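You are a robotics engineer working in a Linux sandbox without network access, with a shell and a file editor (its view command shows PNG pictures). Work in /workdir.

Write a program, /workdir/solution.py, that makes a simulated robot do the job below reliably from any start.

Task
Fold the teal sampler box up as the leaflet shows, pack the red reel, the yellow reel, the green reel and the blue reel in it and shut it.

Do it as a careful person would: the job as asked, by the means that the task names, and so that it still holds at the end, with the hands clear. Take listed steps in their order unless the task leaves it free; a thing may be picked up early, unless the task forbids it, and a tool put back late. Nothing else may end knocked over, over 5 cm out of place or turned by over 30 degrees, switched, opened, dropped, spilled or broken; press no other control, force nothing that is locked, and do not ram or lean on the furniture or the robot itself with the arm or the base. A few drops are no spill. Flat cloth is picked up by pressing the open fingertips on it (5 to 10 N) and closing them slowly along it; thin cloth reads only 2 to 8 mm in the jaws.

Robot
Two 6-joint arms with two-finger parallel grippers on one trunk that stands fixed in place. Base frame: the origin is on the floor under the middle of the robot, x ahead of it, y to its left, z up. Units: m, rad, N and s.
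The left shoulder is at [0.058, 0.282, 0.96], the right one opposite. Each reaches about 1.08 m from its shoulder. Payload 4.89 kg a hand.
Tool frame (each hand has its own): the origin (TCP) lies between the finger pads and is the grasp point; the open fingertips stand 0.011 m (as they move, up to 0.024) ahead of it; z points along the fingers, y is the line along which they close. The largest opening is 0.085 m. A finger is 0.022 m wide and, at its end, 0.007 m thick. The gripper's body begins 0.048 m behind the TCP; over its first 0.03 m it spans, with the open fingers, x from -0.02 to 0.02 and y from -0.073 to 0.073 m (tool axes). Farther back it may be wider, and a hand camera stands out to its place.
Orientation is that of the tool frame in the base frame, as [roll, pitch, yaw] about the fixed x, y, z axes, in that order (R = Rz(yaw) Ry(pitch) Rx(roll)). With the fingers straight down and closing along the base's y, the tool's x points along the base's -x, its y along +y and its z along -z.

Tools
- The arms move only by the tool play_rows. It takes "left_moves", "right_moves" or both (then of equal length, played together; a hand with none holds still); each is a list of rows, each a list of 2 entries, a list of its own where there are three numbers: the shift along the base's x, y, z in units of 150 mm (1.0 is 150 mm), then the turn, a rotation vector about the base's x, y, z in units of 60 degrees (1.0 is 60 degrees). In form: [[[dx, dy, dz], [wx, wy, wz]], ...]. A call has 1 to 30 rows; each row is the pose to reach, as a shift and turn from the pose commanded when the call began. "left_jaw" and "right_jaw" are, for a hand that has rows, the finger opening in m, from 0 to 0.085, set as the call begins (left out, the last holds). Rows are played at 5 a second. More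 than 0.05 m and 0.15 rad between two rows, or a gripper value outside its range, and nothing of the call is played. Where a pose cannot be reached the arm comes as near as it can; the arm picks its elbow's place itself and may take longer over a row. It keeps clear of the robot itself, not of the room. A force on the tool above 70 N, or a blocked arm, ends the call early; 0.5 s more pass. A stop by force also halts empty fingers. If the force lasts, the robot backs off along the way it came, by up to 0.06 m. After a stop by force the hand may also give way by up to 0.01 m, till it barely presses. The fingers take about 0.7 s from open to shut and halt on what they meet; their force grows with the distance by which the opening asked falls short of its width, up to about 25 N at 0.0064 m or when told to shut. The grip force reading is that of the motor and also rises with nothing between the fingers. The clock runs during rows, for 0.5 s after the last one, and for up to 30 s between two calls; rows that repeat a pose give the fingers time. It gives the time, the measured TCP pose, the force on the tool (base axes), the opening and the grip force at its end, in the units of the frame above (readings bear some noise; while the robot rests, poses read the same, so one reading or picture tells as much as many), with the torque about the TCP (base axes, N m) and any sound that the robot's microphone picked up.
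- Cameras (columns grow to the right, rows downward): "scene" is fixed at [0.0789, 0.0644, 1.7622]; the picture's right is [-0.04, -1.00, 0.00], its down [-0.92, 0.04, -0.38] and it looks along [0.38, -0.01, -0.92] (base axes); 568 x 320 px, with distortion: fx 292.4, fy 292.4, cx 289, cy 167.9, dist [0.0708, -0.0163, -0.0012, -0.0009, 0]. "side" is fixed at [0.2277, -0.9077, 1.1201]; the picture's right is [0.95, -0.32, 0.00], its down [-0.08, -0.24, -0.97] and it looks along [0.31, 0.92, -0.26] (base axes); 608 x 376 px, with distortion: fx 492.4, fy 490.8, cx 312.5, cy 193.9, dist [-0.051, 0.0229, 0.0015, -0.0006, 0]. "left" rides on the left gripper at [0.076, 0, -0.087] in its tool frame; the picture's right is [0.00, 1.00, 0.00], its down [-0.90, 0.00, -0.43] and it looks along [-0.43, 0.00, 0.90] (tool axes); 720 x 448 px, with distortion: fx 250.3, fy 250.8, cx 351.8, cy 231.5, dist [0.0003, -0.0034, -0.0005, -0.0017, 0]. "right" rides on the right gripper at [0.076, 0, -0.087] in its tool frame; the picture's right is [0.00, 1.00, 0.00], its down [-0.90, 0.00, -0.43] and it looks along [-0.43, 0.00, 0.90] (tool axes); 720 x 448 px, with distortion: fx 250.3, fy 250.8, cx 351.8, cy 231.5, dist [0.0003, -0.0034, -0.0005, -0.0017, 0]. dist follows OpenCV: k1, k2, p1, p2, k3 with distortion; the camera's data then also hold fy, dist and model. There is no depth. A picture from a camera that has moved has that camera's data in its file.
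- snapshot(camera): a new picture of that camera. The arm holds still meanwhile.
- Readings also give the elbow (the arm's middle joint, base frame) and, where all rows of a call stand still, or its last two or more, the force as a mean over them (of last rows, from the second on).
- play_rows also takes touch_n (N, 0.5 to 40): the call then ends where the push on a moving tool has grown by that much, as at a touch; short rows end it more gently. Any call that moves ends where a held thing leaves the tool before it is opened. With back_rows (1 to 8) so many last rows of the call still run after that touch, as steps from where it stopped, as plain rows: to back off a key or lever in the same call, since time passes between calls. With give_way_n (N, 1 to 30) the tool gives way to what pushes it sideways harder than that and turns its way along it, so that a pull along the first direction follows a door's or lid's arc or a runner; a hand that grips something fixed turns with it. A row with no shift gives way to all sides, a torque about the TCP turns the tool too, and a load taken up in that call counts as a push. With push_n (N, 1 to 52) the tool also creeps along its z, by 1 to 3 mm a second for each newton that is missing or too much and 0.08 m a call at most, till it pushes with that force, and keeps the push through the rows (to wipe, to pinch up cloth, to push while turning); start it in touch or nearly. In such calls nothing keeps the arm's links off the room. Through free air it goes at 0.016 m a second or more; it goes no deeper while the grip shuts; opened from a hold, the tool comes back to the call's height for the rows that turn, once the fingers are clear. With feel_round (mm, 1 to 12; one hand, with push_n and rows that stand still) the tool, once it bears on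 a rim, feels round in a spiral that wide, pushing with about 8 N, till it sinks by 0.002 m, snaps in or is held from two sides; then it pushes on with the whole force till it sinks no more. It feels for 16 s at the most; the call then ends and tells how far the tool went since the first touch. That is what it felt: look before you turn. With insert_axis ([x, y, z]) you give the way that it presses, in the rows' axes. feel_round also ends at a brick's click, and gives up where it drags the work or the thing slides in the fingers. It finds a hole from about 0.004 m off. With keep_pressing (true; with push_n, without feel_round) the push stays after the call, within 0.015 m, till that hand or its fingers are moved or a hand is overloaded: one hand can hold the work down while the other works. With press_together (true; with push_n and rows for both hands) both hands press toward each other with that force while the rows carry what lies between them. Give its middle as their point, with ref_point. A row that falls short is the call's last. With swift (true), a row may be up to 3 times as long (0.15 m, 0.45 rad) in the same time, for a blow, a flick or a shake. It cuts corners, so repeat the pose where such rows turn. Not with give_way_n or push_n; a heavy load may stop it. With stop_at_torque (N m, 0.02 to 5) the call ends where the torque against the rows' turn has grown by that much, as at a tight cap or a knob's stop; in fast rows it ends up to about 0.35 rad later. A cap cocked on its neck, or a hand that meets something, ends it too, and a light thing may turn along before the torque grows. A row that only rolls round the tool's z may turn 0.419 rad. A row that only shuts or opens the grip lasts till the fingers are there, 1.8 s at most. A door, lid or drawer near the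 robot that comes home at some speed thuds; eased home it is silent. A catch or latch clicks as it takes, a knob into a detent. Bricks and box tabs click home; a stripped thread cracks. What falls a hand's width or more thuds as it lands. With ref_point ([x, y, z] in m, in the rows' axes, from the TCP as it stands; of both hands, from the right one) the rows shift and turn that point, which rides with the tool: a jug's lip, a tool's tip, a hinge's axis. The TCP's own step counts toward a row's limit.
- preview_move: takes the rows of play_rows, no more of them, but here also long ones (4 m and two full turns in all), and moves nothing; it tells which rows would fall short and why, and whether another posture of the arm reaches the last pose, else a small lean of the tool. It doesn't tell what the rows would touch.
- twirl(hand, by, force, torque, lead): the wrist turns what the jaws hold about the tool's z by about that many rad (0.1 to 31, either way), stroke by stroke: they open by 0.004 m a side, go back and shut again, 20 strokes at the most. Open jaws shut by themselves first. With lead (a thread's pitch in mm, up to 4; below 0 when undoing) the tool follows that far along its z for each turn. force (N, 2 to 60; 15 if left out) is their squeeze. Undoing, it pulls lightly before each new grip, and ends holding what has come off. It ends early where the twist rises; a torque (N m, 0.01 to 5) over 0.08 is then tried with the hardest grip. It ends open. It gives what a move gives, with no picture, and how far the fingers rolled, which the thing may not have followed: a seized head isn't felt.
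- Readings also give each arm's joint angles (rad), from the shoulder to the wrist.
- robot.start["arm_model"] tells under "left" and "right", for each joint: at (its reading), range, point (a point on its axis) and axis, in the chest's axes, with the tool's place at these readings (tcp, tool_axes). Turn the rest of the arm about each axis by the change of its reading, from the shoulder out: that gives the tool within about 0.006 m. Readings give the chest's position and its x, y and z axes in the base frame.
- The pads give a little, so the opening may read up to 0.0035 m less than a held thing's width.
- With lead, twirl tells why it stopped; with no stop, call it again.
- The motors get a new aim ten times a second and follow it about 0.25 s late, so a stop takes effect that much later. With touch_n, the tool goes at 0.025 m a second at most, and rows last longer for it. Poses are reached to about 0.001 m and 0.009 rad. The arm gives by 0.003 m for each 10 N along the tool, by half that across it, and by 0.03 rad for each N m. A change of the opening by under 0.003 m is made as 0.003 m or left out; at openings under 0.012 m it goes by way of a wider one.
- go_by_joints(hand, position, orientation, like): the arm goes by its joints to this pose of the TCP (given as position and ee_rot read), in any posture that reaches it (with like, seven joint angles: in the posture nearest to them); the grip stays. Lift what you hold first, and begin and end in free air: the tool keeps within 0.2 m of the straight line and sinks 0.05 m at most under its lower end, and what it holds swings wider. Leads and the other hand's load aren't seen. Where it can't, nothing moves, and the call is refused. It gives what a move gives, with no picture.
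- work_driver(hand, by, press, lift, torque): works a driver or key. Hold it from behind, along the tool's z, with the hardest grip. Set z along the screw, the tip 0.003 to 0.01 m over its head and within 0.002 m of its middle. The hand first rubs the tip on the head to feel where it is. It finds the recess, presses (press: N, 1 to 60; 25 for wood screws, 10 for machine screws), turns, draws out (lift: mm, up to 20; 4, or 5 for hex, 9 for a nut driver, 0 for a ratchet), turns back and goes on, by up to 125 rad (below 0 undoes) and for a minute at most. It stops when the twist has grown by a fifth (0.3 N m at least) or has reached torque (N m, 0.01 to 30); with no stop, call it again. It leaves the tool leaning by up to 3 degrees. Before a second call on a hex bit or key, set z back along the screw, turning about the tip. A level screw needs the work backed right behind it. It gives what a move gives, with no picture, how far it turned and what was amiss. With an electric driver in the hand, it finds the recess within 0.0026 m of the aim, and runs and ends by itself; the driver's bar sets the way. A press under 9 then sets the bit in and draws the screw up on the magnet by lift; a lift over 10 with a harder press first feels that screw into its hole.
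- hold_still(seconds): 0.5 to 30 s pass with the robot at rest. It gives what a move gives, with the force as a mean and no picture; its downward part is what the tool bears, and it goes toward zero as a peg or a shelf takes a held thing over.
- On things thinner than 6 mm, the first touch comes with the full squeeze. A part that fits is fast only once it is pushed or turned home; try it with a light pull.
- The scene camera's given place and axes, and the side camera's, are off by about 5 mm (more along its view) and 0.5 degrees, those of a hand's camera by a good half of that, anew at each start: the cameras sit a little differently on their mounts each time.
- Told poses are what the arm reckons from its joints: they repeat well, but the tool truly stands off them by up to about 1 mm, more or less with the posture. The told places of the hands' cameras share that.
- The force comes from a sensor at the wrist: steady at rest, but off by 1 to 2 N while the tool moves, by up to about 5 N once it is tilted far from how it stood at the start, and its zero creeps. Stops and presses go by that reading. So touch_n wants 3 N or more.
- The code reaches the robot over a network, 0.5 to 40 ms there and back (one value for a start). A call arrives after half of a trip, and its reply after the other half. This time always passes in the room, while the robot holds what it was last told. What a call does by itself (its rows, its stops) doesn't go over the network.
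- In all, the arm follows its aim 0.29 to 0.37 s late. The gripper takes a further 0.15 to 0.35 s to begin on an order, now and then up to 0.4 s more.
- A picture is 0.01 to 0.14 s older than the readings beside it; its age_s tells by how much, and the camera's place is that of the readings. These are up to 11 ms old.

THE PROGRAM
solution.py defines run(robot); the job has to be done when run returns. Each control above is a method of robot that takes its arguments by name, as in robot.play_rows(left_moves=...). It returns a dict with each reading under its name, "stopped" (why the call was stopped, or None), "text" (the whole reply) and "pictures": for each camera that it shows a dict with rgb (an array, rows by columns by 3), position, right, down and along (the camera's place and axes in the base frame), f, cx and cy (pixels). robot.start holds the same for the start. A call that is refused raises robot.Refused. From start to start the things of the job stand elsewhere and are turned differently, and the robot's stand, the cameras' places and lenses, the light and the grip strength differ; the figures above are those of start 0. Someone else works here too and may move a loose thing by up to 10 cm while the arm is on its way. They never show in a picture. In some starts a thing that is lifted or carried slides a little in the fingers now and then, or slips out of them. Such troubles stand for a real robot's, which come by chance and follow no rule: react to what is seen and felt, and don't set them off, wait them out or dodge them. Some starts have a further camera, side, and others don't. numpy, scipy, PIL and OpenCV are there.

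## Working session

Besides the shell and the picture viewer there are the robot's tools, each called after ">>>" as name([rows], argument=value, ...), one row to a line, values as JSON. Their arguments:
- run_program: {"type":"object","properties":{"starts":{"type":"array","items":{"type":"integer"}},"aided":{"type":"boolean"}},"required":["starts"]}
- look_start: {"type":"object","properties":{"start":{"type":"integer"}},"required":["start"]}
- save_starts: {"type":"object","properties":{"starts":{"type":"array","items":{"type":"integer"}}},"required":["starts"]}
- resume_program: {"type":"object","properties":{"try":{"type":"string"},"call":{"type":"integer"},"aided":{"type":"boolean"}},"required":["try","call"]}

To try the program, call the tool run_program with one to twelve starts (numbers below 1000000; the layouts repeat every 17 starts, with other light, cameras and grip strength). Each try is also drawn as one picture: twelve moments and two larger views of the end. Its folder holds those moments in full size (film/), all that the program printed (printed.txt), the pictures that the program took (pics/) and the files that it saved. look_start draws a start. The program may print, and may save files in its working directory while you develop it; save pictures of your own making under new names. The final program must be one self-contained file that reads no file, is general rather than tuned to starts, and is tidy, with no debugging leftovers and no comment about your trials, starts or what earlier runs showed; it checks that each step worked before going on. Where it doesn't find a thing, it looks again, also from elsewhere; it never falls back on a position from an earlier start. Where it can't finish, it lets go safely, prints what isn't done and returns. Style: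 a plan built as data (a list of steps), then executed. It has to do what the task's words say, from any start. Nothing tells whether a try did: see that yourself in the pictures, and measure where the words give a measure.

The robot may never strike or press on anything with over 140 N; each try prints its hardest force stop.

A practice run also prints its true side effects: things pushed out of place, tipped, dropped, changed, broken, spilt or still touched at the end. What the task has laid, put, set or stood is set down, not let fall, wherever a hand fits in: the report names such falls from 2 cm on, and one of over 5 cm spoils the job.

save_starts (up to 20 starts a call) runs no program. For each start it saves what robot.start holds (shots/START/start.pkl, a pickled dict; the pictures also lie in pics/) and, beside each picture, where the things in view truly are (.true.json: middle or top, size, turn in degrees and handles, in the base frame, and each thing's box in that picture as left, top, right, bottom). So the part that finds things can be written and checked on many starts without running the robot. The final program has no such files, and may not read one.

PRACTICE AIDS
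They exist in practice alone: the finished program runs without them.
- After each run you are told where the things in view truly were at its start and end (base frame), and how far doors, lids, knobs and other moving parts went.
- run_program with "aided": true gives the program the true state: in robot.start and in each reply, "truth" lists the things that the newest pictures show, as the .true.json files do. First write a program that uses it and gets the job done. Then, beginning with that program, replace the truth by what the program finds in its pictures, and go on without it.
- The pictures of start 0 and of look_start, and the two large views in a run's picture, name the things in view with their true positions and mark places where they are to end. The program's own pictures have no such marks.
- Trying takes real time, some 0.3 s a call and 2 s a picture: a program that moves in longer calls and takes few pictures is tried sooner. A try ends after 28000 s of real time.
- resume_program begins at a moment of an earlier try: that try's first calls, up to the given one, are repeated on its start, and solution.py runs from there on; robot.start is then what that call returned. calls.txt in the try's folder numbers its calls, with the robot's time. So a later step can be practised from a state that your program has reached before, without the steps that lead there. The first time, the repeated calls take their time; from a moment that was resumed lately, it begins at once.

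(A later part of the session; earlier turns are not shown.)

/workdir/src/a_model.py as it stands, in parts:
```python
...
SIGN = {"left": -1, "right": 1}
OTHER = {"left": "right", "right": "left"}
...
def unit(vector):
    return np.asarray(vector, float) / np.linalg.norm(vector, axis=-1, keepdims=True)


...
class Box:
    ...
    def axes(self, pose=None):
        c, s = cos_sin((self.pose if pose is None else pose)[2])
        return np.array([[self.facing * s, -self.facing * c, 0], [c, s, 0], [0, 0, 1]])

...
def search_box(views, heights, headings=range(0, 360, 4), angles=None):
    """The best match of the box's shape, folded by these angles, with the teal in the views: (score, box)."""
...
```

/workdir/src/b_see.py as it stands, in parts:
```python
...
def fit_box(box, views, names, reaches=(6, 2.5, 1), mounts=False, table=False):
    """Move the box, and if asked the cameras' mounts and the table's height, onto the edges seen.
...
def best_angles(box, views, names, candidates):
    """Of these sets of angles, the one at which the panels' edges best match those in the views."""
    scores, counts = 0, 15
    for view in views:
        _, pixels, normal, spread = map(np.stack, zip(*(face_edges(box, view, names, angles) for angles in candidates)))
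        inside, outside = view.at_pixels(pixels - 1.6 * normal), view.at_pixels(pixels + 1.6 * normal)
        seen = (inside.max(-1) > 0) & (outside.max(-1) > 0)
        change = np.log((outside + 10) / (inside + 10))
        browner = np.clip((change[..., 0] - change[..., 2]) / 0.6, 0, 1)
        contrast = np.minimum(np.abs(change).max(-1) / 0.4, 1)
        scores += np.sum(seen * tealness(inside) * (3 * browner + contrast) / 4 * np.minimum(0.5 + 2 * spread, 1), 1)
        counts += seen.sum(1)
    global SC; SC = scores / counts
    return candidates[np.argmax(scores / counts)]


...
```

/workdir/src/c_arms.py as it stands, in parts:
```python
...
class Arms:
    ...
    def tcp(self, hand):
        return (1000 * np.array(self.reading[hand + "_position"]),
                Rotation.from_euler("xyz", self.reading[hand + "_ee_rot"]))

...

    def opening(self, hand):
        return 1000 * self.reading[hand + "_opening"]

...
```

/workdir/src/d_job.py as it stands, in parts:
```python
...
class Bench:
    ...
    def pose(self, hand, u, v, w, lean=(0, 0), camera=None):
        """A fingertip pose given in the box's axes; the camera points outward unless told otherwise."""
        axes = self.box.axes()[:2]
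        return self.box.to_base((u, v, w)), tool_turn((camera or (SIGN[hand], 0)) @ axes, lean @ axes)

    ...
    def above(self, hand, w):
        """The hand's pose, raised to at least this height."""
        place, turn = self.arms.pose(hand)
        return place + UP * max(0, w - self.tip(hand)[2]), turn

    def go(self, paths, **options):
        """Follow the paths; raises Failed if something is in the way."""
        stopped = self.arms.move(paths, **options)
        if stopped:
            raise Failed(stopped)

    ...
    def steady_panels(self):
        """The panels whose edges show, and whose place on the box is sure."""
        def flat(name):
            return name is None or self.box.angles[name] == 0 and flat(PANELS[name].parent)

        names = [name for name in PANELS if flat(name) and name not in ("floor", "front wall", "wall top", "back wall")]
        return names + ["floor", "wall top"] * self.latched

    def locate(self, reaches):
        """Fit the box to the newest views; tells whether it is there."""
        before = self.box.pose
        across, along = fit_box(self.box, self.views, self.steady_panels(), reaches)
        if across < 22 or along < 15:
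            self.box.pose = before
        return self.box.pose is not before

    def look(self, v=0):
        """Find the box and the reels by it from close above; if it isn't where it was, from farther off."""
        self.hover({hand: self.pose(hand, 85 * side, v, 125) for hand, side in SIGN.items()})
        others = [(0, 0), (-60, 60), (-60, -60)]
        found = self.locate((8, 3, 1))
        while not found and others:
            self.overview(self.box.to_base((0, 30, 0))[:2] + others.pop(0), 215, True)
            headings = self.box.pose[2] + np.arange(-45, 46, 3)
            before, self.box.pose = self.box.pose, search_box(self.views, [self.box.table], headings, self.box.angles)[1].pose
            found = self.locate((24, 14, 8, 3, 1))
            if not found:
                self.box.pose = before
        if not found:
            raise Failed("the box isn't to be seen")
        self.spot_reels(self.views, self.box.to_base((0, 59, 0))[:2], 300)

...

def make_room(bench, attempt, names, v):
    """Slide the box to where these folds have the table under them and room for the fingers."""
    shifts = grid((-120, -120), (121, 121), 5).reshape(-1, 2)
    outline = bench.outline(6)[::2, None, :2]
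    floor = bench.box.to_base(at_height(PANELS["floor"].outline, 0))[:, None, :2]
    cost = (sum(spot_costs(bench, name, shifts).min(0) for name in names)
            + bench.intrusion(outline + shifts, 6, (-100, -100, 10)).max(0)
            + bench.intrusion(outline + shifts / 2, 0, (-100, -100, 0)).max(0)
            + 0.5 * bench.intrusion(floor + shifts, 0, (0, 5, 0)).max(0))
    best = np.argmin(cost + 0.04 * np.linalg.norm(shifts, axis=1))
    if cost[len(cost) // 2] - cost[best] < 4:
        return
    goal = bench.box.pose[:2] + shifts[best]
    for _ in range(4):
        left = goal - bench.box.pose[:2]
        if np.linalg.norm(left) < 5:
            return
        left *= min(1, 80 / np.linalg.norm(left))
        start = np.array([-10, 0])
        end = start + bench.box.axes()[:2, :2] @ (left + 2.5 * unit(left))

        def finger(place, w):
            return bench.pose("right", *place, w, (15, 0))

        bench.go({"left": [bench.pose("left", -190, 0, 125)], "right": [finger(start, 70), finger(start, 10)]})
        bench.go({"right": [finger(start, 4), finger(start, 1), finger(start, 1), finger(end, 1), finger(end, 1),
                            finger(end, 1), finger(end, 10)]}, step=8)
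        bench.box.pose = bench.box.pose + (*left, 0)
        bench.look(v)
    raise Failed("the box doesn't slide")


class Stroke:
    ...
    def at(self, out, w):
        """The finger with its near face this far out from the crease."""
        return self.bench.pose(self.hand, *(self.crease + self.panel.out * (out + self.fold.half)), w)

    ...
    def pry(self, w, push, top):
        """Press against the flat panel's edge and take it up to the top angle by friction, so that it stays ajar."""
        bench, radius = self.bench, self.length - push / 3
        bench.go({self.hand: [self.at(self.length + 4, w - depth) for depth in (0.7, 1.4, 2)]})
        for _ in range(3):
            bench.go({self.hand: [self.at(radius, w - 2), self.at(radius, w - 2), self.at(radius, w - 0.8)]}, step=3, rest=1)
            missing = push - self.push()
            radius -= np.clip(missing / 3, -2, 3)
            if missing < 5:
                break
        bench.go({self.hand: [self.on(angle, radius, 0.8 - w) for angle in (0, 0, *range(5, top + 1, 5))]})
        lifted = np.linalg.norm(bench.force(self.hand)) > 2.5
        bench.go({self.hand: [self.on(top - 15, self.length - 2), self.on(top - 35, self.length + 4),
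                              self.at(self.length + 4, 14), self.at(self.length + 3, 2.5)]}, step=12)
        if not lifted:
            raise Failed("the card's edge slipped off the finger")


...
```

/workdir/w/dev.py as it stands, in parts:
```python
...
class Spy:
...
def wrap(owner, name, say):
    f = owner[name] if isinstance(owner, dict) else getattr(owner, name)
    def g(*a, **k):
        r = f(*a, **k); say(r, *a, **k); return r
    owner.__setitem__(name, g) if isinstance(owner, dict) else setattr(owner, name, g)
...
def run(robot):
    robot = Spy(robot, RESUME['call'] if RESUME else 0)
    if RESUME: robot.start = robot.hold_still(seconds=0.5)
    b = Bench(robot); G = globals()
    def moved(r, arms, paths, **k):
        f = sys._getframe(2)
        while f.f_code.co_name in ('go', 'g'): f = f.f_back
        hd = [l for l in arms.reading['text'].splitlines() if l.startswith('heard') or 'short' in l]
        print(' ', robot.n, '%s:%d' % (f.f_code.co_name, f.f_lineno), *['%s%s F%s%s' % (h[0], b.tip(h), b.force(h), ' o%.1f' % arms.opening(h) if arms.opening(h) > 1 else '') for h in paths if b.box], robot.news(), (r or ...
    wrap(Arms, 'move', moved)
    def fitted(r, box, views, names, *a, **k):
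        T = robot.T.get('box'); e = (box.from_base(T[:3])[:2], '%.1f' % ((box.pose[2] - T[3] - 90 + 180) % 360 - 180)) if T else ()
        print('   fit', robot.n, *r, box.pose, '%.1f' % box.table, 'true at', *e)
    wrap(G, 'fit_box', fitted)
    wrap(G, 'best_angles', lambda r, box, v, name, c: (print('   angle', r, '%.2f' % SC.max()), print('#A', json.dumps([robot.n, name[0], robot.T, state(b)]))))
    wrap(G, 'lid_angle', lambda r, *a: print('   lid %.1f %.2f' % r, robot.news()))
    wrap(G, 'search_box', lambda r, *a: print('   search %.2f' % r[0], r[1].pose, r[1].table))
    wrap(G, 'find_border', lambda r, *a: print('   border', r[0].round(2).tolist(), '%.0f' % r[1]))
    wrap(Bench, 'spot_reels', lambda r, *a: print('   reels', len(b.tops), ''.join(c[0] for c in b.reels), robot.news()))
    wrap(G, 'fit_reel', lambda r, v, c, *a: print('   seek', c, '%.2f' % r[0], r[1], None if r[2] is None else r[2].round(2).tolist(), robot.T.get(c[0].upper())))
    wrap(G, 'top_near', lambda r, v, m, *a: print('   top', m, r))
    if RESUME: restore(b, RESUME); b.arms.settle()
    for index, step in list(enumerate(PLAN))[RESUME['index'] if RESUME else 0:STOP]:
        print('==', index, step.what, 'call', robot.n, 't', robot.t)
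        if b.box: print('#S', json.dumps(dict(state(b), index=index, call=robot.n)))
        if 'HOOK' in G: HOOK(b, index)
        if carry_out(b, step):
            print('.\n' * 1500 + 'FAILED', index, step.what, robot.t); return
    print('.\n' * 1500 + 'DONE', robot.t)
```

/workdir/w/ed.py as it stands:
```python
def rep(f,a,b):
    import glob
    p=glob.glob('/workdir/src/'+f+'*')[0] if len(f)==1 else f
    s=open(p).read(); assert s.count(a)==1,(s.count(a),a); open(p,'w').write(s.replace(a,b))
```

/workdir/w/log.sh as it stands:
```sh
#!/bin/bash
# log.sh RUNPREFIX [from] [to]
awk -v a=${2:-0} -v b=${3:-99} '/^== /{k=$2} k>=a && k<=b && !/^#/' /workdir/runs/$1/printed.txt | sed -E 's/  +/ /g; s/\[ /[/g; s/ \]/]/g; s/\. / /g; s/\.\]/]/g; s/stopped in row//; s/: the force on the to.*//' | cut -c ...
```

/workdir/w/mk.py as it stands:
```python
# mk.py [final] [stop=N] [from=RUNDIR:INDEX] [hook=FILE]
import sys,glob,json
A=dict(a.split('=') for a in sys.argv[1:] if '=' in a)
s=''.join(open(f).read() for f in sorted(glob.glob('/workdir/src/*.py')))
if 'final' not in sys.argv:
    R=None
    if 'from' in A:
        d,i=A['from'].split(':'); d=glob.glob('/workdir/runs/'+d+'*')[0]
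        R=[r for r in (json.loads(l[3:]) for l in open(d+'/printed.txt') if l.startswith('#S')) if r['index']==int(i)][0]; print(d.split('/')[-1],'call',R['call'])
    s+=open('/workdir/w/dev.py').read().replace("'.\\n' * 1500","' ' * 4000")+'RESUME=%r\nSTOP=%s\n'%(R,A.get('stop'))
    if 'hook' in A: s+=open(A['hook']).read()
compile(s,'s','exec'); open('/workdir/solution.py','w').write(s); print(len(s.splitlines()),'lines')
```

```bash
cd /workdir; for s in 1 2 3 4 5 6 8 10 12 13 15; do echo "-- $s"; W=110 bash w/log.sh 038_start$s 6 6 | grep -E "touch|pry:81[2-9]" | head -5 | sed -E 's/ l\[.*//'; done; for s in 7 9 12 13; do echo "-- 034 $s"; grep -vE '^(#|==|  [0-9 ]|\.$)' runs/034_start$s/printed.txt | cut -c1-90 | head -3;  W=110 bash w/log.sh 034_start$s 6 6 | grep -E "touch|pry" | head -5| sed -E 's/ l\[.*//'; done
```

```text
-- 1
 69 touch:593 r[11.6 -176.4 -0] F[-0.1 0.4 1.4]
 71 pry:812 r[12.2 -176.5 -0.1] F[2.3 -1.5 5.8] 
 72 pry:814 r[12.3 -171.3 -0.1] F[1.1 -13.7 4.5] 
 73 pry:819 r[13.3 -142 40.3] F[5.8 -8.8 13.5] iw=63.6 wt=6.9 
-- 2
 64 touch:593 r[12 -175.9 0.2] F[0.1 0.7 1.1]
 66 pry:812 r[11.4 -176.3 0.2] F[-1.2 -1.1 5] 
 67 pry:814 r[12 -170.9 -0.2] F[0.6 -12.3 4.2] 
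 68 pry:819 r[13 -142.7 40] F[4.4 -9.3 12.9] box=(569,-58,746,-103,0) iw=59.5 wt=8.4 
-- 3
 69 touch:593 r[12.1 -175.9 0.1] F[-0 1 0.9]
 71 pry:812 r[12.5 -176.1 -0] F[0.8 1 5.8] 
 72 pry:814 r[12.7 -171 0.1] F[0.2 -13.9 5.4] 
 73 pry:819 r[13.2 -142.7 40.2] F[5.7 -8.9 14.3] iw=62.6 wt=6.9 
-- 4
 84 touch:593 r[12.5 -175.9 0] F[-0.1 0.5 0.3]
 86 pry:812 r[12.4 -176.6 0.1] F[0.9 -0.6 -0.6]  3 (right hand)
 92 touch:593 r[11 -174.9 0.3] F[-0.4 0.7 0.1]
 94 pry:812 r[11.5 -176.1 -0.1] F[-2.1 -1.4 5.5] 
 95 pry:814 r[11.7 -171.3 2.2] F[0.1 0.7 6]  5 (right hand)
-- 5
 69 touch:593 r[12.2 -175.9 -0.1] F[-0.1 -0.2 1]
 71 pry:812 r[11.9 -175.9 -0.1] F[0.9 -0 5.7] 
 72 pry:814 r[11.9 -171.3 0.1] F[-0.5 -12.2 4.9] 
 73 pry:819 r[13.2 -142.5 39.7] F[3.9 -9.5 14.8] iw=63.2 wt=5.5 
-- 6
 74 touch:593 r[12 -175.9 -0.1] F[-0.1 0.4 0.6]
 76 pry:812 r[12.1 -175.7 -0.1] F[1 0.5 5.3] 
 77 pry:814 r[12.5 -170.1 0] F[0.1 -11.6 5.6] 
 78 pry:819 r[13.2 -142.4 39.1] F[5.7 -10.6 15] iw=60.6 wt=6.8 
-- 8
 74 touch:593 r[11.9 -176.4 -0.1] F[-0.4 0.8 0.5]
 76 pry:812 r[12.3 -175.9 -0.1] F[1.3 0.1 6.5] 
 77 pry:814 r[12 -174.3 -0.1] F[-1.2 1.4 2.5]  3 (right hand)
 83 touch:593 r[12 -175.8 -0.1] F[-0.3 -0.2 0.8]
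 85 pry:812 r[11.9 -176.2 -0.1] F[1.2 0.2 6] 
-- 10
 75 touch:593 r[11.4 -175.6 -0] F[-0.2 -0 -0.1]
 77 pry:812 r[12.1 -176.3 0.2] F[0.8 -2.4 4.3] 
 78 pry:814 r[12.7 -171.3 0.1] F[2 -11 4.4] 
 79 pry:819 r[13.1 -143.6 39.4] F[3.6 -10.3 13.1] box=(566,-16,746,-97,0) iw=58.9 wt=7.8 
-- 12
 74 touch:593 r[11.7 -176 -0.2] F[0.2 0.7 0.7]
 76 pry:812 r[11.6 -176.1 -0.2] F[1.6 -1.5 6.2] 
 77 pry:814 r[12.8 -172.2 -0.1] F[0.4 -2.7 1.3]  4 (right hand)
 83 touch:593 r[11.9 -176 -0.2] F[-0.2 -0.6 0.7]
 85 pry:812 r[11.8 -175.9 -0.2] F[0.9 -0.8 5.7] 
-- 13
 69 touch:593 r[11.9 -176 0.2] F[0.3 0.8 0.4]
 71 pry:812 r[12.3 -176.3 0.1] F[1.2 -2.9 5.2] 
 72 pry:814 r[12.5 -170.3 0.4] F[-1.6 -10.5 4.5] lbe=86.5 
 73 pry:814 r[12.7 -170 0.4] F[0.6 -13.2 5.4] 
 74 pry:819 r[13.3 -142.1 39.3] F[6.3 -10.8 15.8] box=(452,-88,746,-106,0) iw=62.8 wt=4.8 
-- 15
 69 touch:593 r[11.7 -175.6 -0.2] F[-0.1 0.5 0.6]
 71 pry:812 r[12 -176.3 -0.2] F[0.5 1 4.5] 
 72 pry:814 r[12.5 -171.7 -0.3] F[0.2 -11.9 3.5] box=(541,-138,746,-120,0) 
 73 pry:819 r[13.5 -143.6 39.5] F[5.5 -9.3 13.3] box=(543,-138,746,-119,0) iw=59.3 wt=8.4 
-- 034 7
fold the front wall up and lock it: the card's edge slipped off the finger
fold the front wall up and lock it: the double wall isn't between the fingers
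fold the front wall up and lock it: stopped in row 7 (left hand): the force on the tool pa
 62 touch:554 r[11.5 -175.9 0.2] F[0.3 -0.3 0.7]
 64 pry:774 r[12.6 -168.1 2.8] F[-0.8 -3.6 5.4] 
 65 pry:774 r[12.5 -165.3 2.8] F[0.2 -3.9 6] 
 66 pry:774 r[12.7 -162.6 3] F[0.2 -3.6 5.2] 
 67 pry:779 r[12.3 -137.4 29] F[0.2 -0.4 0.1] 
-- 034 9
fold the front wall up and lock it: the card's edge slipped off the finger
 62 touch:554 r[11.9 -176.4 0.1] F[0.3 0.2 0.4]
 64 pry:774 r[11.7 -168.4 2.3] F[1 -3.9 6] 
 65 pry:774 r[11.5 -165.3 3.1] F[0.6 -5 6.2] 
 66 pry:774 r[11.1 -162.3 3] F[1 -4.3 6.7] 
 67 pry:779 r[12.5 -137.5 29.6] F[-0.2 -0.1 -0.1] 
-- 034 12
crease the flap: the card's edge slipped off the finger
crease the flap: the card's edge slipped off the finger
crease the flap: the card's edge slipped off the finger
 72 touch:554 r[12 -175.9 -0.2] F[0.4 0.1 0.5]
 74 pry:774 r[12.6 -171.4 -0.2] F[0.1 -11.3 1.9] 
 75 pry:779 r[13.1 -142.2 40.1] F[5.7 -9.1 13] iw=63.5 wt=7.1 
 76 pry:781 r[12.1 -174.9 2.5] F[0.5 0.1 0.2] iw=28.8 wt=1.5 
-- 034 13
fold the front wall up and lock it: the double wall isn't between the fingers
fold the front wall up and lock it: the front wall hasn't come up
fold the front wall up and lock it: the front wall hasn't come up
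 67 touch:554 r[11.8 -176.1 0.3] F[-0.3 0.7 0.1]
 69 pry:774 r[12.9 -170.3 0.4] F[-0.2 -9.8 0.8] 
 70 pry:779 r[13.2 -142.5 40.3] F[5.6 -8.6 12.5] iw=57.7 wt=9.8 
 71 pry:781 r[12.1 -175.3 3] F[-0.1 0 -0.5] iw=25.6 wt=2.9 
 84 touch:554 r[11.7 -176.4 0.1] F[-0.4 0.2 0.6]
```

```bash
cd /workdir; W=170 bash w/log.sh 038_start4 1 1;  W=170 bash w/log.sh 038_start15 13 13; for s in 1 2 5 10 13 15; do echo "-- $s"; W=110 bash w/log.sh 038_start$s 10 10 | grep -E "touch|pry:81[2-9]" | head -5 | sed -E 's/ l\[.*//'; done
```

```text
== 1 make room for the walls call 12 t 17.9
 13 make_room:767 l[-189.5 -0.7 125.1] F[-0.3 -0 -0.1] r[-10.2 -0.1 9.8] F[-0.6 0.3 0.7] 
 14 make_room:768 r[-27.7 20.7 5.6] F[0.8 -1 5] box=(395,-172,746,-101,0)  9 (right hand)
make room for the walls:  9 (right hand)
 15 rise:604 l[-189.8 -0.2 125.2] F[-0.1 -0.3 0.6] r[-27.5 20.5 79.7] F[-0.9 0.9 0] 
 16 hover:612 l[-84.7 -30.2 124.8] F[0.3 -0.2 -0.3] r[85.2 -30.5 124.3] F[0.2 -0 0.1] 
 fit 18 267 200 [395.3 -171.6 348.6] 744.8 true at [0.5 -0.2] -0.4
 reels 3 rygb 
 19 make_room:767 l[-190 0 124.8] F[0.2 -0.1 0.6] r[-10.3 0.2 10.2] F[-0.6 0.6 0.7] 
 20 make_room:768 r[-12.9 11.8 9.7] F[-1 0.8 -0.2] box=(405,-171,746,-101,0) 
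 21 hover:612 l[-85.2 -0.2 124.8] F[0.1 0.3 0.2] r[84.8 -0.5 125.2] F[-0 0 0.2] 
 fit 23 261 184 [404.6 -170.5 348.6] 744.8 true at [0.4 0.5] -0.4
 reels 4 rygb 
== 13 pack the yellow reel call 149 t 299.9
 150 take_reel:1068 l[-110.2 -185.5 79.6] F[0.3 0.7 0.4] o58.0 r[230 -30.1 125] F[-0.2 0.1 0.3] 
 top [434.5 47.2 760.9] [434.5 49.3 760.9]
 152 take_reel:1076 l[-112.6 -185.8 40.1] F[0.2 1.1 -0.2] o58.0 Y=(375,38,761,0) 
 153 touch:593 l[-112.9 -185.8 9.1] F[0.6 0.4 0] o58.0 Y=(366,37,761,0) 
 154 grip:597 l[-112.9 -185.7 9.3] F[0.7 0.1 -0.5] o20.0 
 155 grip:597 l[-112.8 -185.9 9.2] F[0.4 0.4 -0.2] o58.0 
 156 take_reel:1081 l[-110.8 -184.9 79.5] F[-0.1 0.2 0.2] o58.0 
pack the yellow reel: the reel isn't in the fingers
 157 hover:612 l[-84.7 -29.8 125.2] F[-0.1 0.8 -0.2] r[85.7 -30.8 125.1] F[-0.3 0.1 0.4] 
 fit 159 65 37 [541.2 -139.6 330.6] 744.9 true at [-0.8 -1.8] -0.4
 reels 6 rygb 
 160 hover:612 l[-105 -234.8 159.9] F[0.4 -0.6 0.1] r[43.6 -152.3 160.5] F[0.1 -0 -0.2] 
 163 hover:612 l[-166.6 -188.7 159.6] F[-0 0.2 0.1] r[34.2 -75.1 159.7] F[-0.1 0 0.1] 
 seek yellow 0.12 [366.8 36.5 760.9] [0.08, 0.09, 0.99] (366, 37, 761, 0)
 reels 7 rygb 
 166 take_reel:1068 l[-67.3 -239.2 80.1] F[0.2 0.6 -0.8] o58.0 r[229.4 -29.3 160.1] F[-0 0 -0.1] 
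 top [366 36.2 762.4] [366.9 35.8 762.4]
 168 take_reel:1076 l[-67.4 -237.7 41.5] F[-0.3 -0 -0.7] o58.0 
 169 touch:593 l[-67.4 -237.5 10.6] F[-0.2 1.1 -0.6] o58.0 
 170 grip:597 l[-67.3 -237.8 10.7] F[0 0.3 -0.3] o43.3 
 171 take_reel:1081 l[-67.5 -238.7 80.4] F[0.1 -0 -0.6] o43.3 Y=(366,36,831,0) 
 172 pack_reel:1100 l[33.3 32 80.8] F[-0.6 0.8 -0.7] o43.3 Y=(554,-184,831,0) l=7.4 
 173 touch:593 l[33.1 31.8 13.9] F[0.4 0 0.8] o43.3 Y=(554,-184,764,0)  19 (left hand)
 174 grip:597 l[33.4 31.8 14.1] F[0.1 0.1 0.6] o54.0 
 175 rise:604 l[33.1 31.8 80] F[0.3 0.3 -0.8] o54.0 
 top [552.9 -184.1 763.9] [554.1 -184 763.9]
-- 1
 131 touch:593 r[32.9 295.1 -0] F[-0.1 -0 1.6]
 133 pry:812 r[33 295.8 0.2] F[-0 0.5 3.3] 
 134 pry:814 r[33.1 289.4 0.2] F[-1.5 10.2 0.7] 
 135 pry:814 r[33.8 288.8 1.3] F[-1.8 13.4 -0.3] lf=1.8 
 136 pry:819 r[34.2 276.9 26.3] F[0.6 10.9 6.1] lf=46.8 
-- 2
 122 touch:593 r[33.4 295.6 0.2] F[-0.3 0.5 0.6]
 124 pry:812 r[33 295.5 -0.2] F[-0.5 1.4 3.2] 
 125 pry:814 r[33.2 289.7 0.7] F[-2 13.8 0.2] lf=1.1 
 126 pry:819 r[33.4 276.6 27.8] F[1.5 9.9 5.4] lf=50.2 
-- 5
 126 touch:593 r[8.1 294.9 0] F[0.1 0.6 0.8]
 128 pry:812 r[7.7 295.1 0] F[1.3 -0.5 3.1] 
 129 pry:814 r[8.1 290 0.7] F[-0.7 10.8 -0.4] lf=1.2 
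 130 pry:814 r[8.4 288.9 1.3] F[-0.1 15.9 0.1] lf=2.1 
 131 pry:819 r[8.4 277.1 27.3] F[1.8 10.8 5.7] lf=48.1 
-- 10
 134 touch:593 r[8 295.2 0.1] F[-0.4 0.2 0.7]
 136 pry:812 r[7.9 295.4 0.2] F[-0.5 -1.2 3.2] 
 137 pry:814 r[7.8 289.6 1] F[-1.8 10.5 0.1] lf=1.5 
 138 pry:814 r[8.7 288.9 1.5] F[-1.9 15.7 0.2] 
 139 pry:819 r[9 276.6 27.3] F[-0.9 10.1 5.1] lf=47.7 
-- 13
 119 touch:593 r[33 295.3 0.1] F[-0.9 0.5 0.9]
 121 pry:812 r[32.9 295.5 -0] F[0.2 0.7 2.9] 
 122 pry:814 r[33.2 290.7 1.4] F[-0.7 13.9 0.2] lf=2.0 
 123 pry:819 r[33.4 278.1 27.8] F[1.6 9.6 5.2] lf=49.1 
-- 15
 117 touch:593 r[33 294.6 -0.5] F[-0.2 -0.1 0.7]
 119 pry:812 r[32.8 294.8 -0.4] F[0.3 -1.6 3] 
 120 pry:814 r[32.8 289.1 -0.1] F[-1.3 10.7 -0.2] 
 121 pry:814 r[33.2 288.7 0] F[-1 14.2 -0.3] lf=1.0 
 122 pry:819 r[33.4 276.9 25.8] F[1.5 12.4 6.9] lf=47.2 
```

```bash
cd /workdir; cat > w/fits.py <<'E'
import sys,glob,re,collections,numpy as np
S=collections.defaultdict(list)
for p in sys.argv[1:]:
  for d in glob.glob('runs/%s_start*'%p):
    k=0
    for l in open(d+'/printed.txt'):
        if l.startswith('== '): k=int(l.split()[1])
        m=re.match(r'\s+fit (\d+) (\d+) (\d+) .* true at \[(.*)\] (\S+)',l)
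        if m:
            e=[float(x) for x in m[4].split()]
            if np.hypot(*e)>4: print('BAD',d,k,l.strip())
            else: S[k].append((int(m[2]),int(m[3]),abs(e[0]),abs(e[1]),abs((float(m[5])+90)%180-90)))
for k in sorted(S):
    a=np.array(S[k]); print(k,len(a),'min',a.min(0)[:2],'med',np.median(a,0),'max',a.max(0)[2:])
E
python3 w/fits.py 038 034 035
```

```text
BAD runs/038_start6 7 fit 98 27 114 [503.8 -64.6 350.3] 745.0 true at [18.6  0.4] -0.7
BAD runs/038_start6 7 fit 103 27 121 [497.1 -68.1 350.6] 745.0 true at [18.1 -0.1] -0.4
BAD runs/038_start6 8 fit 109 29 84 [496.7 -69.2 350.8] 745.0 true at [17. -0.] -0.2
BAD runs/038_start6 8 fit 115 29 83 [496.6 -69.1 350.5] 745.0 true at [17.1  0.2] -0.5
BAD runs/034_start7 6 fit 88 8 3 [ 560.  -117.   177.2] 744.9 true at [45.  59.8] 9.2
0 54 min [248. 151.] med [6.070e+02 3.165e+02 4.000e-01 5.000e-01 3.000e-01] max [1.2 1.  0.6]
1 18 min [246. 139.] med [261.   183.     0.35   0.45   0.3 ] max [0.9 1.1 0.7]
2 18 min [200. 102.] med [2.04e+02 1.74e+02 2.00e-01 4.50e-01 2.50e-01] max [1.1 1.4 0.6]
3 18 min [139.  90.] med [144.5  161.5    0.4    0.55   0.2 ] max [1.  1.3 0.7]
4 18 min [143. 118.] med [146.5  157.     0.45   0.55   0.3 ] max [0.9 1.5 0.7]
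5 20 min [127.  91.] med [147.   161.     0.3    0.45   0.2 ] max [1.  1.  0.7]
6 26 min [116.  76.] med [128.   114.5    0.6    0.55   0.4 ] max [1.4 1.8 0.8]
7 12 min [115. 129.] med [133.   161.5    0.35   0.9    0.3 ] max [1.5 2.  0.6]
8 12 min [ 92. 120.] med [122.5 142.    0.5   1.1   0.2] max [1.2 2.3 0.8]
9 12 min [ 68. 111.] med [ 97.5  136.     0.35   1.     0.2 ] max [1.  2.3 0.9]
10 13 min [37. 37.] med [62.  78.   0.3  1.1  0.3] max [1.  2.4 0.7]
11 11 min [38. 36.] med [67.  37.   0.5  0.7  0.3] max [1.1 1.7 0.9]
13 2 min [37. 37.] med [51.   37.    0.75  1.15  0.3 ] max [0.8 1.8 0.4]
16 11 min [35. 35.] med [65.  37.   0.5  0.9  0.3] max [1.1 1.9 0.8]
```

```bash
cd /workdir; cat > w/e.py <<'E'
exec(open('/workdir/w/ed.py').read())
rep('d','''        bench.go({self.hand: [self.at(self.length + 4, w - depth) for depth in (0.7, 1.4, 2)]})
        for _ in range(3):
            bench.go({self.hand: [self.at(radius, w - 2), self.at(radius, w - 2), self.at(radius, w - 0.8)]}, step=3, rest=1)
''','''        # The finger must stay down on the table; the farther the arm is stretched, the more it gives.
        low = w - np.interp(bench.arms.stretch(self.hand), (320, 520), (0.3, 2))
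        bench.go({self.hand: [self.at(self.length + 1, w), self.at(self.length, low)]}, step=0.8)
        for _ in range(3):
            bench.go({self.hand: [self.at(radius, low), self.at(radius, max(low, w - 0.8))]}, step=0.8, rest=1)
''')
rep('c','''    def opening(self, hand):''','''    def stretch(self, hand):
        """How far the hand is from its shoulder, seen from above."""
        return np.linalg.norm(self.tcp(hand)[0][:2] - (58, -282 * SIGN[hand]))

    def opening(self, hand):''')
rep('d','''    def locate(self, reaches):
        """Fit the box to the newest views; tells whether it is there."""
        before = self.box.pose
        across, along = fit_box(self.box, self.views, self.steady_panels(), reaches)
        if across < 22 or along < 15:
            self.box.pose = before
        return self.box.pose is not before
''','''    def locate(self, guess):
        """Fit the box to the newest views, from near this pose; tells whether it is there."""
        best, most = self.box.pose, 0
        for reaches in ((8, 3, 1), (16, 8, 3, 1), (28, 16, 8, 3, 1)):
            self.box.pose = guess
            across, along = fit_box(self.box, self.views, self.steady_panels(), reaches)
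            if across >= 30 and along >= 22 and across + along > 1.1 * most:
                best, most = self.box.pose, across + along
        self.box.pose = best
        return most > 0
''')
rep('d','''        found = self.locate((8, 3, 1))
''','''        found = self.locate(self.box.pose)
''')
rep('d','''            before, self.box.pose = self.box.pose, search_box(self.views, [self.box.table], headings, self.box.angles)[1].pose
            found = self.locate((24, 14, 8, 3, 1))
            if not found:
                self.box.pose = before
''','''            found = self.locate(search_box(self.views, [self.box.table], headings, self.box.angles)[1].pose)
''')
rep('d','''        left = goal - bench.box.pose[:2]
        if np.linalg.norm(left) < 5:
            return
        left *= min(1, 80 / np.linalg.norm(left))
        start = np.array([-10, 0])
        end = start + bench.box.axes()[:2, :2] @ (left + 2.5 * unit(left))

        def finger(place, w):
            return bench.pose("right", *place, w, (15, 0))

        bench.go({"left": [bench.pose("left", -190, 0, 125)], "right": [finger(start, 70), finger(start, 10)]})
        bench.go({"right": [finger(start, 4), finger(start, 1), finger(start, 1), finger(end, 1), finger(end, 1),
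                            finger(end, 1), finger(end, 10)]}, step=8)
        bench.box.pose = bench.box.pose + (*left, 0)
        bench.look(v)
''','''        shift = goal - bench.box.pose[:2]
        if np.linalg.norm(shift) < 5:
            return
        slide(bench, shift * min(1, 70 / np.linalg.norm(shift)))
        bench.look(v)
''')
rep('d','''def make_room(bench''','''def slide(bench, shift):
    """Draw the box over the table with a finger on its floor."""
    way = bench.box.axes()[:2, :2] @ (shift + 2.5 * unit(shift))
    hand = "right" if way[0] > 0 else "left"
    side = SIGN[hand]

    def finger(share, w):
        return bench.pose(hand, *(share * way - (10 * side, 0)), w, (15 * side, 0))

    bench.go({OTHER[hand]: [bench.pose(OTHER[hand], -190 * side, 0, 125)], hand: [finger(0, 70), finger(0, 10)]})
    bench.go({hand: [finger(0, w) for w in (6, 4, 2.5, 1.5, 1.5)] + [finger(1, 1.5)] * 3 + [finger(1, 10)]}, step=6)
    bench.box.pose = bench.box.pose + (*shift, 0)


def make_room(bench''')
rep('b','''    global SC; SC = scores / counts
''','')
s=open('w/dev.py').read().replace(", '%.2f' % SC.max())",")"); 
s=s.replace("""    wrap(G, 'fit_box', fitted)""","""    last = []
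    def anyfit(r, box, views, names, *a, **k):
        if k: fitted(r, box, views, names)
        else: last.append(r)
    wrap(G, 'fit_box', anyfit)
    wrap(Bench, 'locate', lambda r, *a: (fitted(max(last, key=sum), b.box, 0, 0), last.clear()))""")
open('w/dev.py','w').write(s)
E
python3 w/e.py; python3 w/mk.py stop=7
```

```text
1327 lines
```

```bash
cd /workdir; python3 w/mk.py
```

```text
1327 lines
```

>>> run_program(starts=[4,8,11,6,7,9,16], aided=true)

```text
start 4: the program ran to its end; ended at 507 s after 260 calls; force stops 0; side effects: none; picture: runs/039_start4/film.png
truly, at the start (base frame, m): teal sampler box middle [0.381, -0.18, 0.746], turned -101.0 degrees; red reel middle [0.276, 0.024, 0.761], turned 145.0 degrees; teal sampler box inside top [0.383, -0.181, 0.748], turned -101.0 degrees; yellow reel middle [0.361, 0.027, 0.761], turned -65.0 degrees; green reel middle [0.44, 0.063, 0.761], turned -92.0 degrees; blue reel middle [0.533, 0.056, 0.761], turned -36.0 degrees; teal sampler box right lid wing middle [0.545, -0.309, 0.746], turned to 0.0 degrees (shut 90.0, open 0.0); end board middle [0.515, 0.11, 0.765], turned 0.0 degrees; corner post middle [0.57, 0.185, 0.768], turned -90.0 degrees; corner post middle [0.57, 0.235, 0.768], turned -90.0 degrees; teal sampler box lid flap middle [0.644, -0.233, 0.746], turned to 0.0 degrees (shut 90.0, open 0.0); teal sampler box lid middle [0.561, -0.216, 0.746], turned to -0.0 degrees (shut 90.0, open 0.0); teal sampler box right back ear middle [0.453, -0.301, 0.746], turned to 0.0 degrees (shut 90.0, open 0.0); corner post middle [0.57, 0.285, 0.768], turned -90.0 degrees; side rail middle [0.62, 0.26, 0.753], turned -90.0 degrees; light switch rocker middle [0.886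, -0.25, 1.143], turned to 7.0 degrees (shut -7.0, open 7.0)
truly, at the end (base frame, m): teal sampler box middle [0.266, -0.219, 0.746], turned -24.0 degrees; red reel middle [0.283, -0.269, 0.764], turned -104.0 degrees; teal sampler box inside top [0.266, -0.218, 0.748], turned -24.0 degrees; yellow reel middle [0.307, -0.229, 0.764], turned 37.0 degrees; green reel middle [0.224, -0.244, 0.764], turned -12.0 degrees; blue reel middle [0.242, -0.204, 0.764], turned 114.0 degrees; teal sampler box lid flap middle [0.316, -0.104, 0.919], turned to 67.6 degrees (shut 90.0, open 0.0); teal sampler box right lid wing middle [0.378, -0.154, 0.852], turned to 92.9 degrees (shut 90.0, open 0.0); teal sampler box lid middle [0.314, -0.109, 0.844], turned to 24.3 degrees (shut 90.0, open 0.0); teal sampler box right side middle [0.34, -0.252, 0.769], turned to 89.3 degrees (shut 90.0, open 0.0); teal sampler box right back ear middle [0.345, -0.178, 0.769], turned to 86.1 degrees (shut 90.0, open 0.0); teal sampler box left lid wing middle [0.238, -0.092, 0.852], turned to 92.6 degrees (shut 90.0, open 0.0); teal sampler box wall top middle [0.238, -0.282, 0.792], turned to 77.8 degrees (shut 90.0, open 0.0); teal sampler box back wall middle [0.301, -0.14, 0.764], turned to 48.8 degrees (shut 90.0, open 0.0); teal sampler box right front ear middle [0.287, -0.303, 0.769], turned to 89.6 degrees (shut 90.0, open 0.0); teal sampler box inner wall middle [0.24, -0.278, 0.771], turned to 101.1 degrees (shut 90.0, open 0.0)
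truly, parts that move: teal sampler box right lid wing turns from 90 (shut) to 0 (open) degrees: 0 at the start, 0 to 170.7 on the way, 92.9 at the end; teal sampler box lid flap turns from 90 (shut) to 0 (open) degrees: 0 at the start, 0 to 140.5 on the way, 67.6 at the end; teal sampler box lid turns from 90 (shut) to 0 (open) degrees: -0 at the start, -3.3 to 67.1 on the way, 24.3 at the end; teal sampler box right back ear turns from 90 (shut) to 0 (open) degrees: 0 at the start, -55.2 to 163.9 on the way, 86.1 at the end; light switch rocker turns from -7 (shut) to 7 (open) degrees: 7 at the start, 7 to 7 on the way, 7 at the end; teal sampler box left back ear turns from 90 (shut) to 0 (open) degrees: 0 at the start, -50.1 to 165.9 on the way, 86.9 at the end; teal sampler box left side turns from 90 (shut) to 0 (open) degrees: 0 at the start, 0 to 152.1 on the way, 89.6 at the end; teal sampler box right side turns from 90 (shut) to 0 (open) degrees: -0 at the start, -0 to 153.5 on the way, 89.3 at the end
                                                                                                                                                                                                                                                                                                                                                                                                                                                                                                                                                                                                                                                                                                                                                                                                                                                                                                                                                                                                                                                                                                                                                                                                                                                                                                                                                                                                                          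                                                                                                                                                                                                                                                                                                                                                                                                                                                                                                                                                                                                                                                                                                                                                                                                                                                                                                                                                                                                                                                                                                                                             FAILED 17 shut the lid 507.3

start 8: the program ran to its end; ended at 422 s after 216 calls; force stops 0; side effects: none; picture: runs/039_start8/film.png
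truly, at the start (base frame, m): teal sampler box middle [0.368, -0.108, 0.746], turned -86.0 degrees; red reel middle [0.283, 0.112, 0.761], turned -91.0 degrees; teal sampler box inside top [0.37, -0.108, 0.748], turned -86.0 degrees; yellow reel middle [0.376, 0.09, 0.761], turned -69.0 degrees; green reel middle [0.596, 0.081, 0.761], turned 33.0 degrees; blue reel middle [0.503, 0.083, 0.761], turned -157.0 degrees; corner post middle [0.57, 0.285, 0.768], turned -90.0 degrees; corner post middle [0.57, 0.235, 0.768], turned -90.0 degrees; corner post middle [0.57, 0.335, 0.768], turned -90.0 degrees; side rail middle [0.62, 0.31, 0.753], turned -90.0 degrees; side rail middle [0.668, 0.31, 0.753], turned -90.0 degrees; corner post middle [0.57, 0.385, 0.768], turned -90.0 degrees; end board middle [0.515, 0.16, 0.765], turned 0.0 degrees; show tray leaflet middle [0.804, 0.425, 0.884], turned -90.0 degrees; teal sampler box right lid wing middle [0.56, -0.189, 0.746], turned to 0.0 degrees (shut 90.0, open 0.0); teal sampler box right back ear middle [0.469, -0.206, 0.746], turned to 0.0 degrees (shut 90.0, open 0.0)
truly, at the end (base frame, m): teal sampler box middle [0.388, -0.108, 0.746], turned -84.0 degrees; red reel middle [0.366, -0.145, 0.764], turned -40.0 degrees; teal sampler box inside top [0.39, -0.108, 0.748], turned -84.0 degrees; yellow reel middle [0.423, -0.139, 0.764], turned -18.0 degrees; green reel middle [0.359, -0.079, 0.764], turned 84.0 degrees; blue reel middle [0.415, -0.073, 0.764], turned -106.0 degrees; teal sampler box right lid wing middle [0.4, -0.183, 0.775], turned to 93.9 degrees (shut 90.0, open 0.0); teal sampler box left lid wing middle [0.384, -0.033, 0.775], turned to 95.3 degrees (shut 90.0, open 0.0); teal sampler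 box left back ear middle [0.45, -0.045, 0.769], turned to 89.5 degrees (shut 90.0, open 0.0); teal sampler box right side middle [0.397, -0.19, 0.769], turned to 89.1 degrees (shut 90.0, open 0.0); teal sampler box left side middle [0.379, -0.027, 0.769], turned to 89.1 degrees (shut 90.0, open 0.0); teal sampler box right back ear middle [0.462, -0.157, 0.769], turned to 89.5 degrees (shut 90.0, open 0.0); teal sampler box lid middle [0.395, -0.107, 0.792], turned to 92.6 degrees (shut 90.0, open 0.0); teal sampler box back wall middle [0.46, -0.1, 0.769], turned to 87.2 degrees (shut 90.0, open 0.0); teal sampler box right front ear middle [0.326, -0.169, 0.769], turned to 89.6 degrees (shut 90.0, open 0.0); teal sampler box wall top middle [0.32, -0.116, 0.792], turned to 79.3 degrees (shut 90.0, open 0.0)
truly, parts that move: teal sampler box right lid wing turns from 90 (shut) to 0 (open) degrees: 0 at the start, 0 to 169.2 on the way, 93.9 at the end; teal sampler box right back ear turns from 90 (shut) to 0 (open) degrees: 0 at the start, -51.6 to 166.8 on the way, 89.5 at the end; teal sampler box left back ear turns from 90 (shut) to 0 (open) degrees: 0 at the start, -56.3 to 165.7 on the way, 89.5 at the end; teal sampler box right side turns from 90 (shut) to 0 (open) degrees: 0 at the start, 0 to 152.5 on the way, 89.1 at the end; teal sampler box left side turns from 90 (shut) to 0 (open) degrees: 0 at the start, 0 to 153.9 on the way, 89.1 at the end; teal sampler box back wall turns from 90 (shut) to 0 (open) degrees: -0 at the start, -0.3 to 90.6 on the way, 87.2 at the end; teal sampler box left lid wing turns from 90 (shut) to 0 (open) degrees: 0 at the start, 0 to 171.8 on the way, 95.3 at the end; teal sampler box lid turns from 90 (shut) to 0 (open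) degrees: -0 at the start, -4 to 92.6 on the way, 92.6 at the end
                                                                                                                                                                                                                                                                                                                                                                                                                                                                                                                                                                                                                                                                                                                                                                                                                                                                                                                                                                                                                                                                                                                                                                                                                                                                                                                                                                                                                                                                                                                                                                                                                                                                                                                                                                                                                                                                                                                                                                                                                                                                                                                                                                                                                                                                                                                                                                                                                             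                                                                                                                                                            DONE 422.4

start 11: the program ran to its end; ended at 416 s after 212 calls; force stops 0; side effects: none; picture: runs/039_start11/film.png
truly, at the start (base frame, m): teal sampler box middle [0.457, -0.102, 0.746], turned -87.0 degrees; red reel middle [0.317, 0.085, 0.761], turned -84.0 degrees; teal sampler box inside top [0.459, -0.102, 0.748], turned -87.0 degrees; yellow reel middle [0.399, 0.051, 0.761], turned -68.0 degrees; green reel middle [0.523, 0.087, 0.761], turned -80.0 degrees; blue reel middle [0.605, 0.101, 0.761], turned 54.0 degrees; corner post middle [0.62, 0.285, 0.768], turned -90.0 degrees; corner post middle [0.62, 0.335, 0.768], turned -90.0 degrees; corner post middle [0.62, 0.235, 0.768], turned -90.0 degrees; side rail middle [0.67, 0.31, 0.753], turned -90.0 degrees; corner post middle [0.62, 0.385, 0.768], turned -90.0 degrees; side rail middle [0.718, 0.31, 0.753], turned -90.0 degrees; teal sampler box right lid wing middle [0.647, -0.187, 0.746], turned to 0.0 degrees (shut 90.0, open 0.0); end board middle [0.565, 0.16, 0.765], turned 0.0 degrees; show tray leaflet middle [0.854, 0.425, 0.884], turned -90.0 degrees; teal sampler box right back ear middle [0.556, -0.202, 0.746], turned to 0.0 degrees (shut 90.0, open 0.0)
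truly, at the end (base frame, m): teal sampler box middle [0.44, -0.101, 0.746], turned -86.0 degrees; red reel middle [0.42, -0.136, 0.764], turned -34.0 degrees; teal sampler box inside top [0.441, -0.101, 0.748], turned -86.0 degrees; yellow reel middle [0.475, -0.131, 0.764], turned -18.0 degrees; green reel middle [0.414, -0.07, 0.764], turned -31.0 degrees; blue reel middle [0.471, -0.065, 0.764], turned 127.0 degrees; teal sampler box right lid wing middle [0.45, -0.176, 0.775], turned to 93.8 degrees (shut 90.0, open 0.0); teal sampler box left lid wing middle [0.438, -0.025, 0.775], turned to 93.7 degrees (shut 90.0, open 0.0); teal sampler box left back ear middle [0.504, -0.04, 0.769], turned to 89.5 degrees (shut 90.0, open 0.0); teal sampler box right side middle [0.446, -0.183, 0.769], turned to 89.1 degrees (shut 90.0, open 0.0); teal sampler box left side middle [0.433, -0.019, 0.769], turned to 89.1 degrees (shut 90.0, open 0.0); teal sampler box right back ear middle [0.512, -0.152, 0.769], turned to 89.5 degrees (shut 90.0, open 0.0); teal sampler box lid middle [0.447, -0.1, 0.792], turned to 92.5 degrees (shut 90.0, open 0.0); teal sampler box back wall middle [0.512, -0.096, 0.769], turned to 87.2 degrees (shut 90.0, open 0.0); teal sampler box right front ear middle [0.375, -0.159, 0.769], turned to 89.6 degrees (shut 90.0, open 0.0); teal sampler box wall top middle [0.371, -0.106, 0.792], turned to 79.2 degrees (shut 90.0, open 0.0)
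truly, parts that move: teal sampler box right lid wing turns from 90 (shut) to 0 (open) degrees: 0 at the start, 0 to 169.9 on the way, 93.8 at the end; teal sampler box right back ear turns from 90 (shut) to 0 (open) degrees: 0 at the start, -50.4 to 166.8 on the way, 89.5 at the end; teal sampler box left back ear turns from 90 (shut) to 0 (open) degrees: 0 at the start, -51.4 to 165.6 on the way, 89.5 at the end; teal sampler box right side turns from 90 (shut) to 0 (open) degrees: 0 at the start, 0 to 152.2 on the way, 89.1 at the end; teal sampler box left lid wing turns from 90 (shut) to 0 (open) degrees: 0 at the start, 0 to 169.1 on the way, 93.7 at the end; teal sampler box left side turns from 90 (shut) to 0 (open) degrees: 0 at the start, 0 to 152.5 on the way, 89.1 at the end; teal sampler box back wall turns from 90 (shut) to 0 (open) degrees: -0 at the start, -0.6 to 90.6 on the way, 87.2 at the end; teal sampler box lid turns from 90 (shut) to 0 (open) degrees: 0 at the start, -3.8 to 92.5 on the way, 92.5 at the end
                                                                                                                                                                                                                                                                                                                                                                                                                                                                                                                                                                                                                                                                                                                                                                                                                                                                                                                                                                                                                                                                                                                                                                                                                                                                                                                                                                                                       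                                                                                                                                                                                                                                                                                                                                                                                                                                                                                                                                                                                                                                                                                                                                                                                                                                                                                                                                                                                                                                                                                                                                                                                  DONE 416.3

start 6: the program ran to its end; ended at 450 s after 231 calls; force stops 0; side effects: none; picture: runs/039_start6/film.png
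truly, at the start (base frame, m): teal sampler box middle [0.453, -0.126, 0.746], turned -99.0 degrees; red reel middle [0.369, 0.111, 0.761], turned -96.0 degrees; teal sampler box inside top [0.454, -0.126, 0.748], turned -99.0 degrees; yellow reel middle [0.497, 0.071, 0.761], turned -114.0 degrees; green reel middle [0.596, 0.046, 0.761], turned -81.0 degrees; blue reel middle [0.349, 0.042, 0.761], turned 5.0 degrees; corner post middle [0.67, 0.285, 0.768], turned -90.0 degrees; corner post middle [0.67, 0.335, 0.768], turned -90.0 degrees; corner post middle [0.67, 0.235, 0.768], turned -90.0 degrees; corner post middle [0.67, 0.385, 0.768], turned -90.0 degrees; side rail middle [0.72, 0.31, 0.753], turned -90.0 degrees; end board middle [0.615, 0.16, 0.765], turned 0.0 degrees; show tray middle [0.491, 0.31, 0.757], turned -90.0 degrees; side rail middle [0.768, 0.31, 0.753], turned -90.0 degrees; teal sampler box right lid wing middle [0.621, -0.249, 0.746], turned to 0.0 degrees (shut 90.0, open 0.0); teal sampler box right back ear middle [0.528, -0.244, 0.746], turned to 0.0 degrees (shut 90.0, open 0.0)
truly, at the end (base frame, m): teal sampler box middle [0.493, -0.067, 0.746], turned -101.0 degrees; red reel middle [0.46, -0.094, 0.764], turned 28.0 degrees; teal sampler box inside top [0.495, -0.068, 0.748], turned -101.0 degrees; yellow reel middle [0.515, -0.106, 0.764], turned 9.0 degrees; green reel middle [0.474, -0.029, 0.764], turned -9.0 degrees; blue reel middle [0.53, -0.04, 0.764], turned 39.0 degrees; teal sampler box left lid wing middle [0.511, 0.007, 0.775], turned to 93.1 degrees (shut 90.0, open 0.0); teal sampler box right back ear middle [0.55, -0.136, 0.769], turned to 89.5 degrees (shut 90.0, open 0.0); teal sampler box left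 side middle [0.508, 0.013, 0.769], turned to 89.1 degrees (shut 90.0, open 0.0); teal sampler box right lid wing middle [0.483, -0.142, 0.775], turned to 94.2 degrees (shut 90.0, open 0.0); teal sampler box right side middle [0.478, -0.148, 0.769], turned to 89.1 degrees (shut 90.0, open 0.0); teal sampler box left back ear middle [0.571, -0.025, 0.769], turned to 89.5 degrees (shut 90.0, open 0.0); teal sampler box lid middle [0.5, -0.069, 0.792], turned to 92.3 degrees (shut 90.0, open 0.0); teal sampler box back wall middle [0.564, -0.081, 0.769], turned to 87.2 degrees (shut 90.0, open 0.0); teal sampler box left front ear middle [0.436, -0.002, 0.769], turned to 89.6 degrees (shut 90.0, open 0.0); teal sampler box wall top middle [0.426, -0.054, 0.792], turned to 79.0 degrees (shut 90.0, open 0.0)
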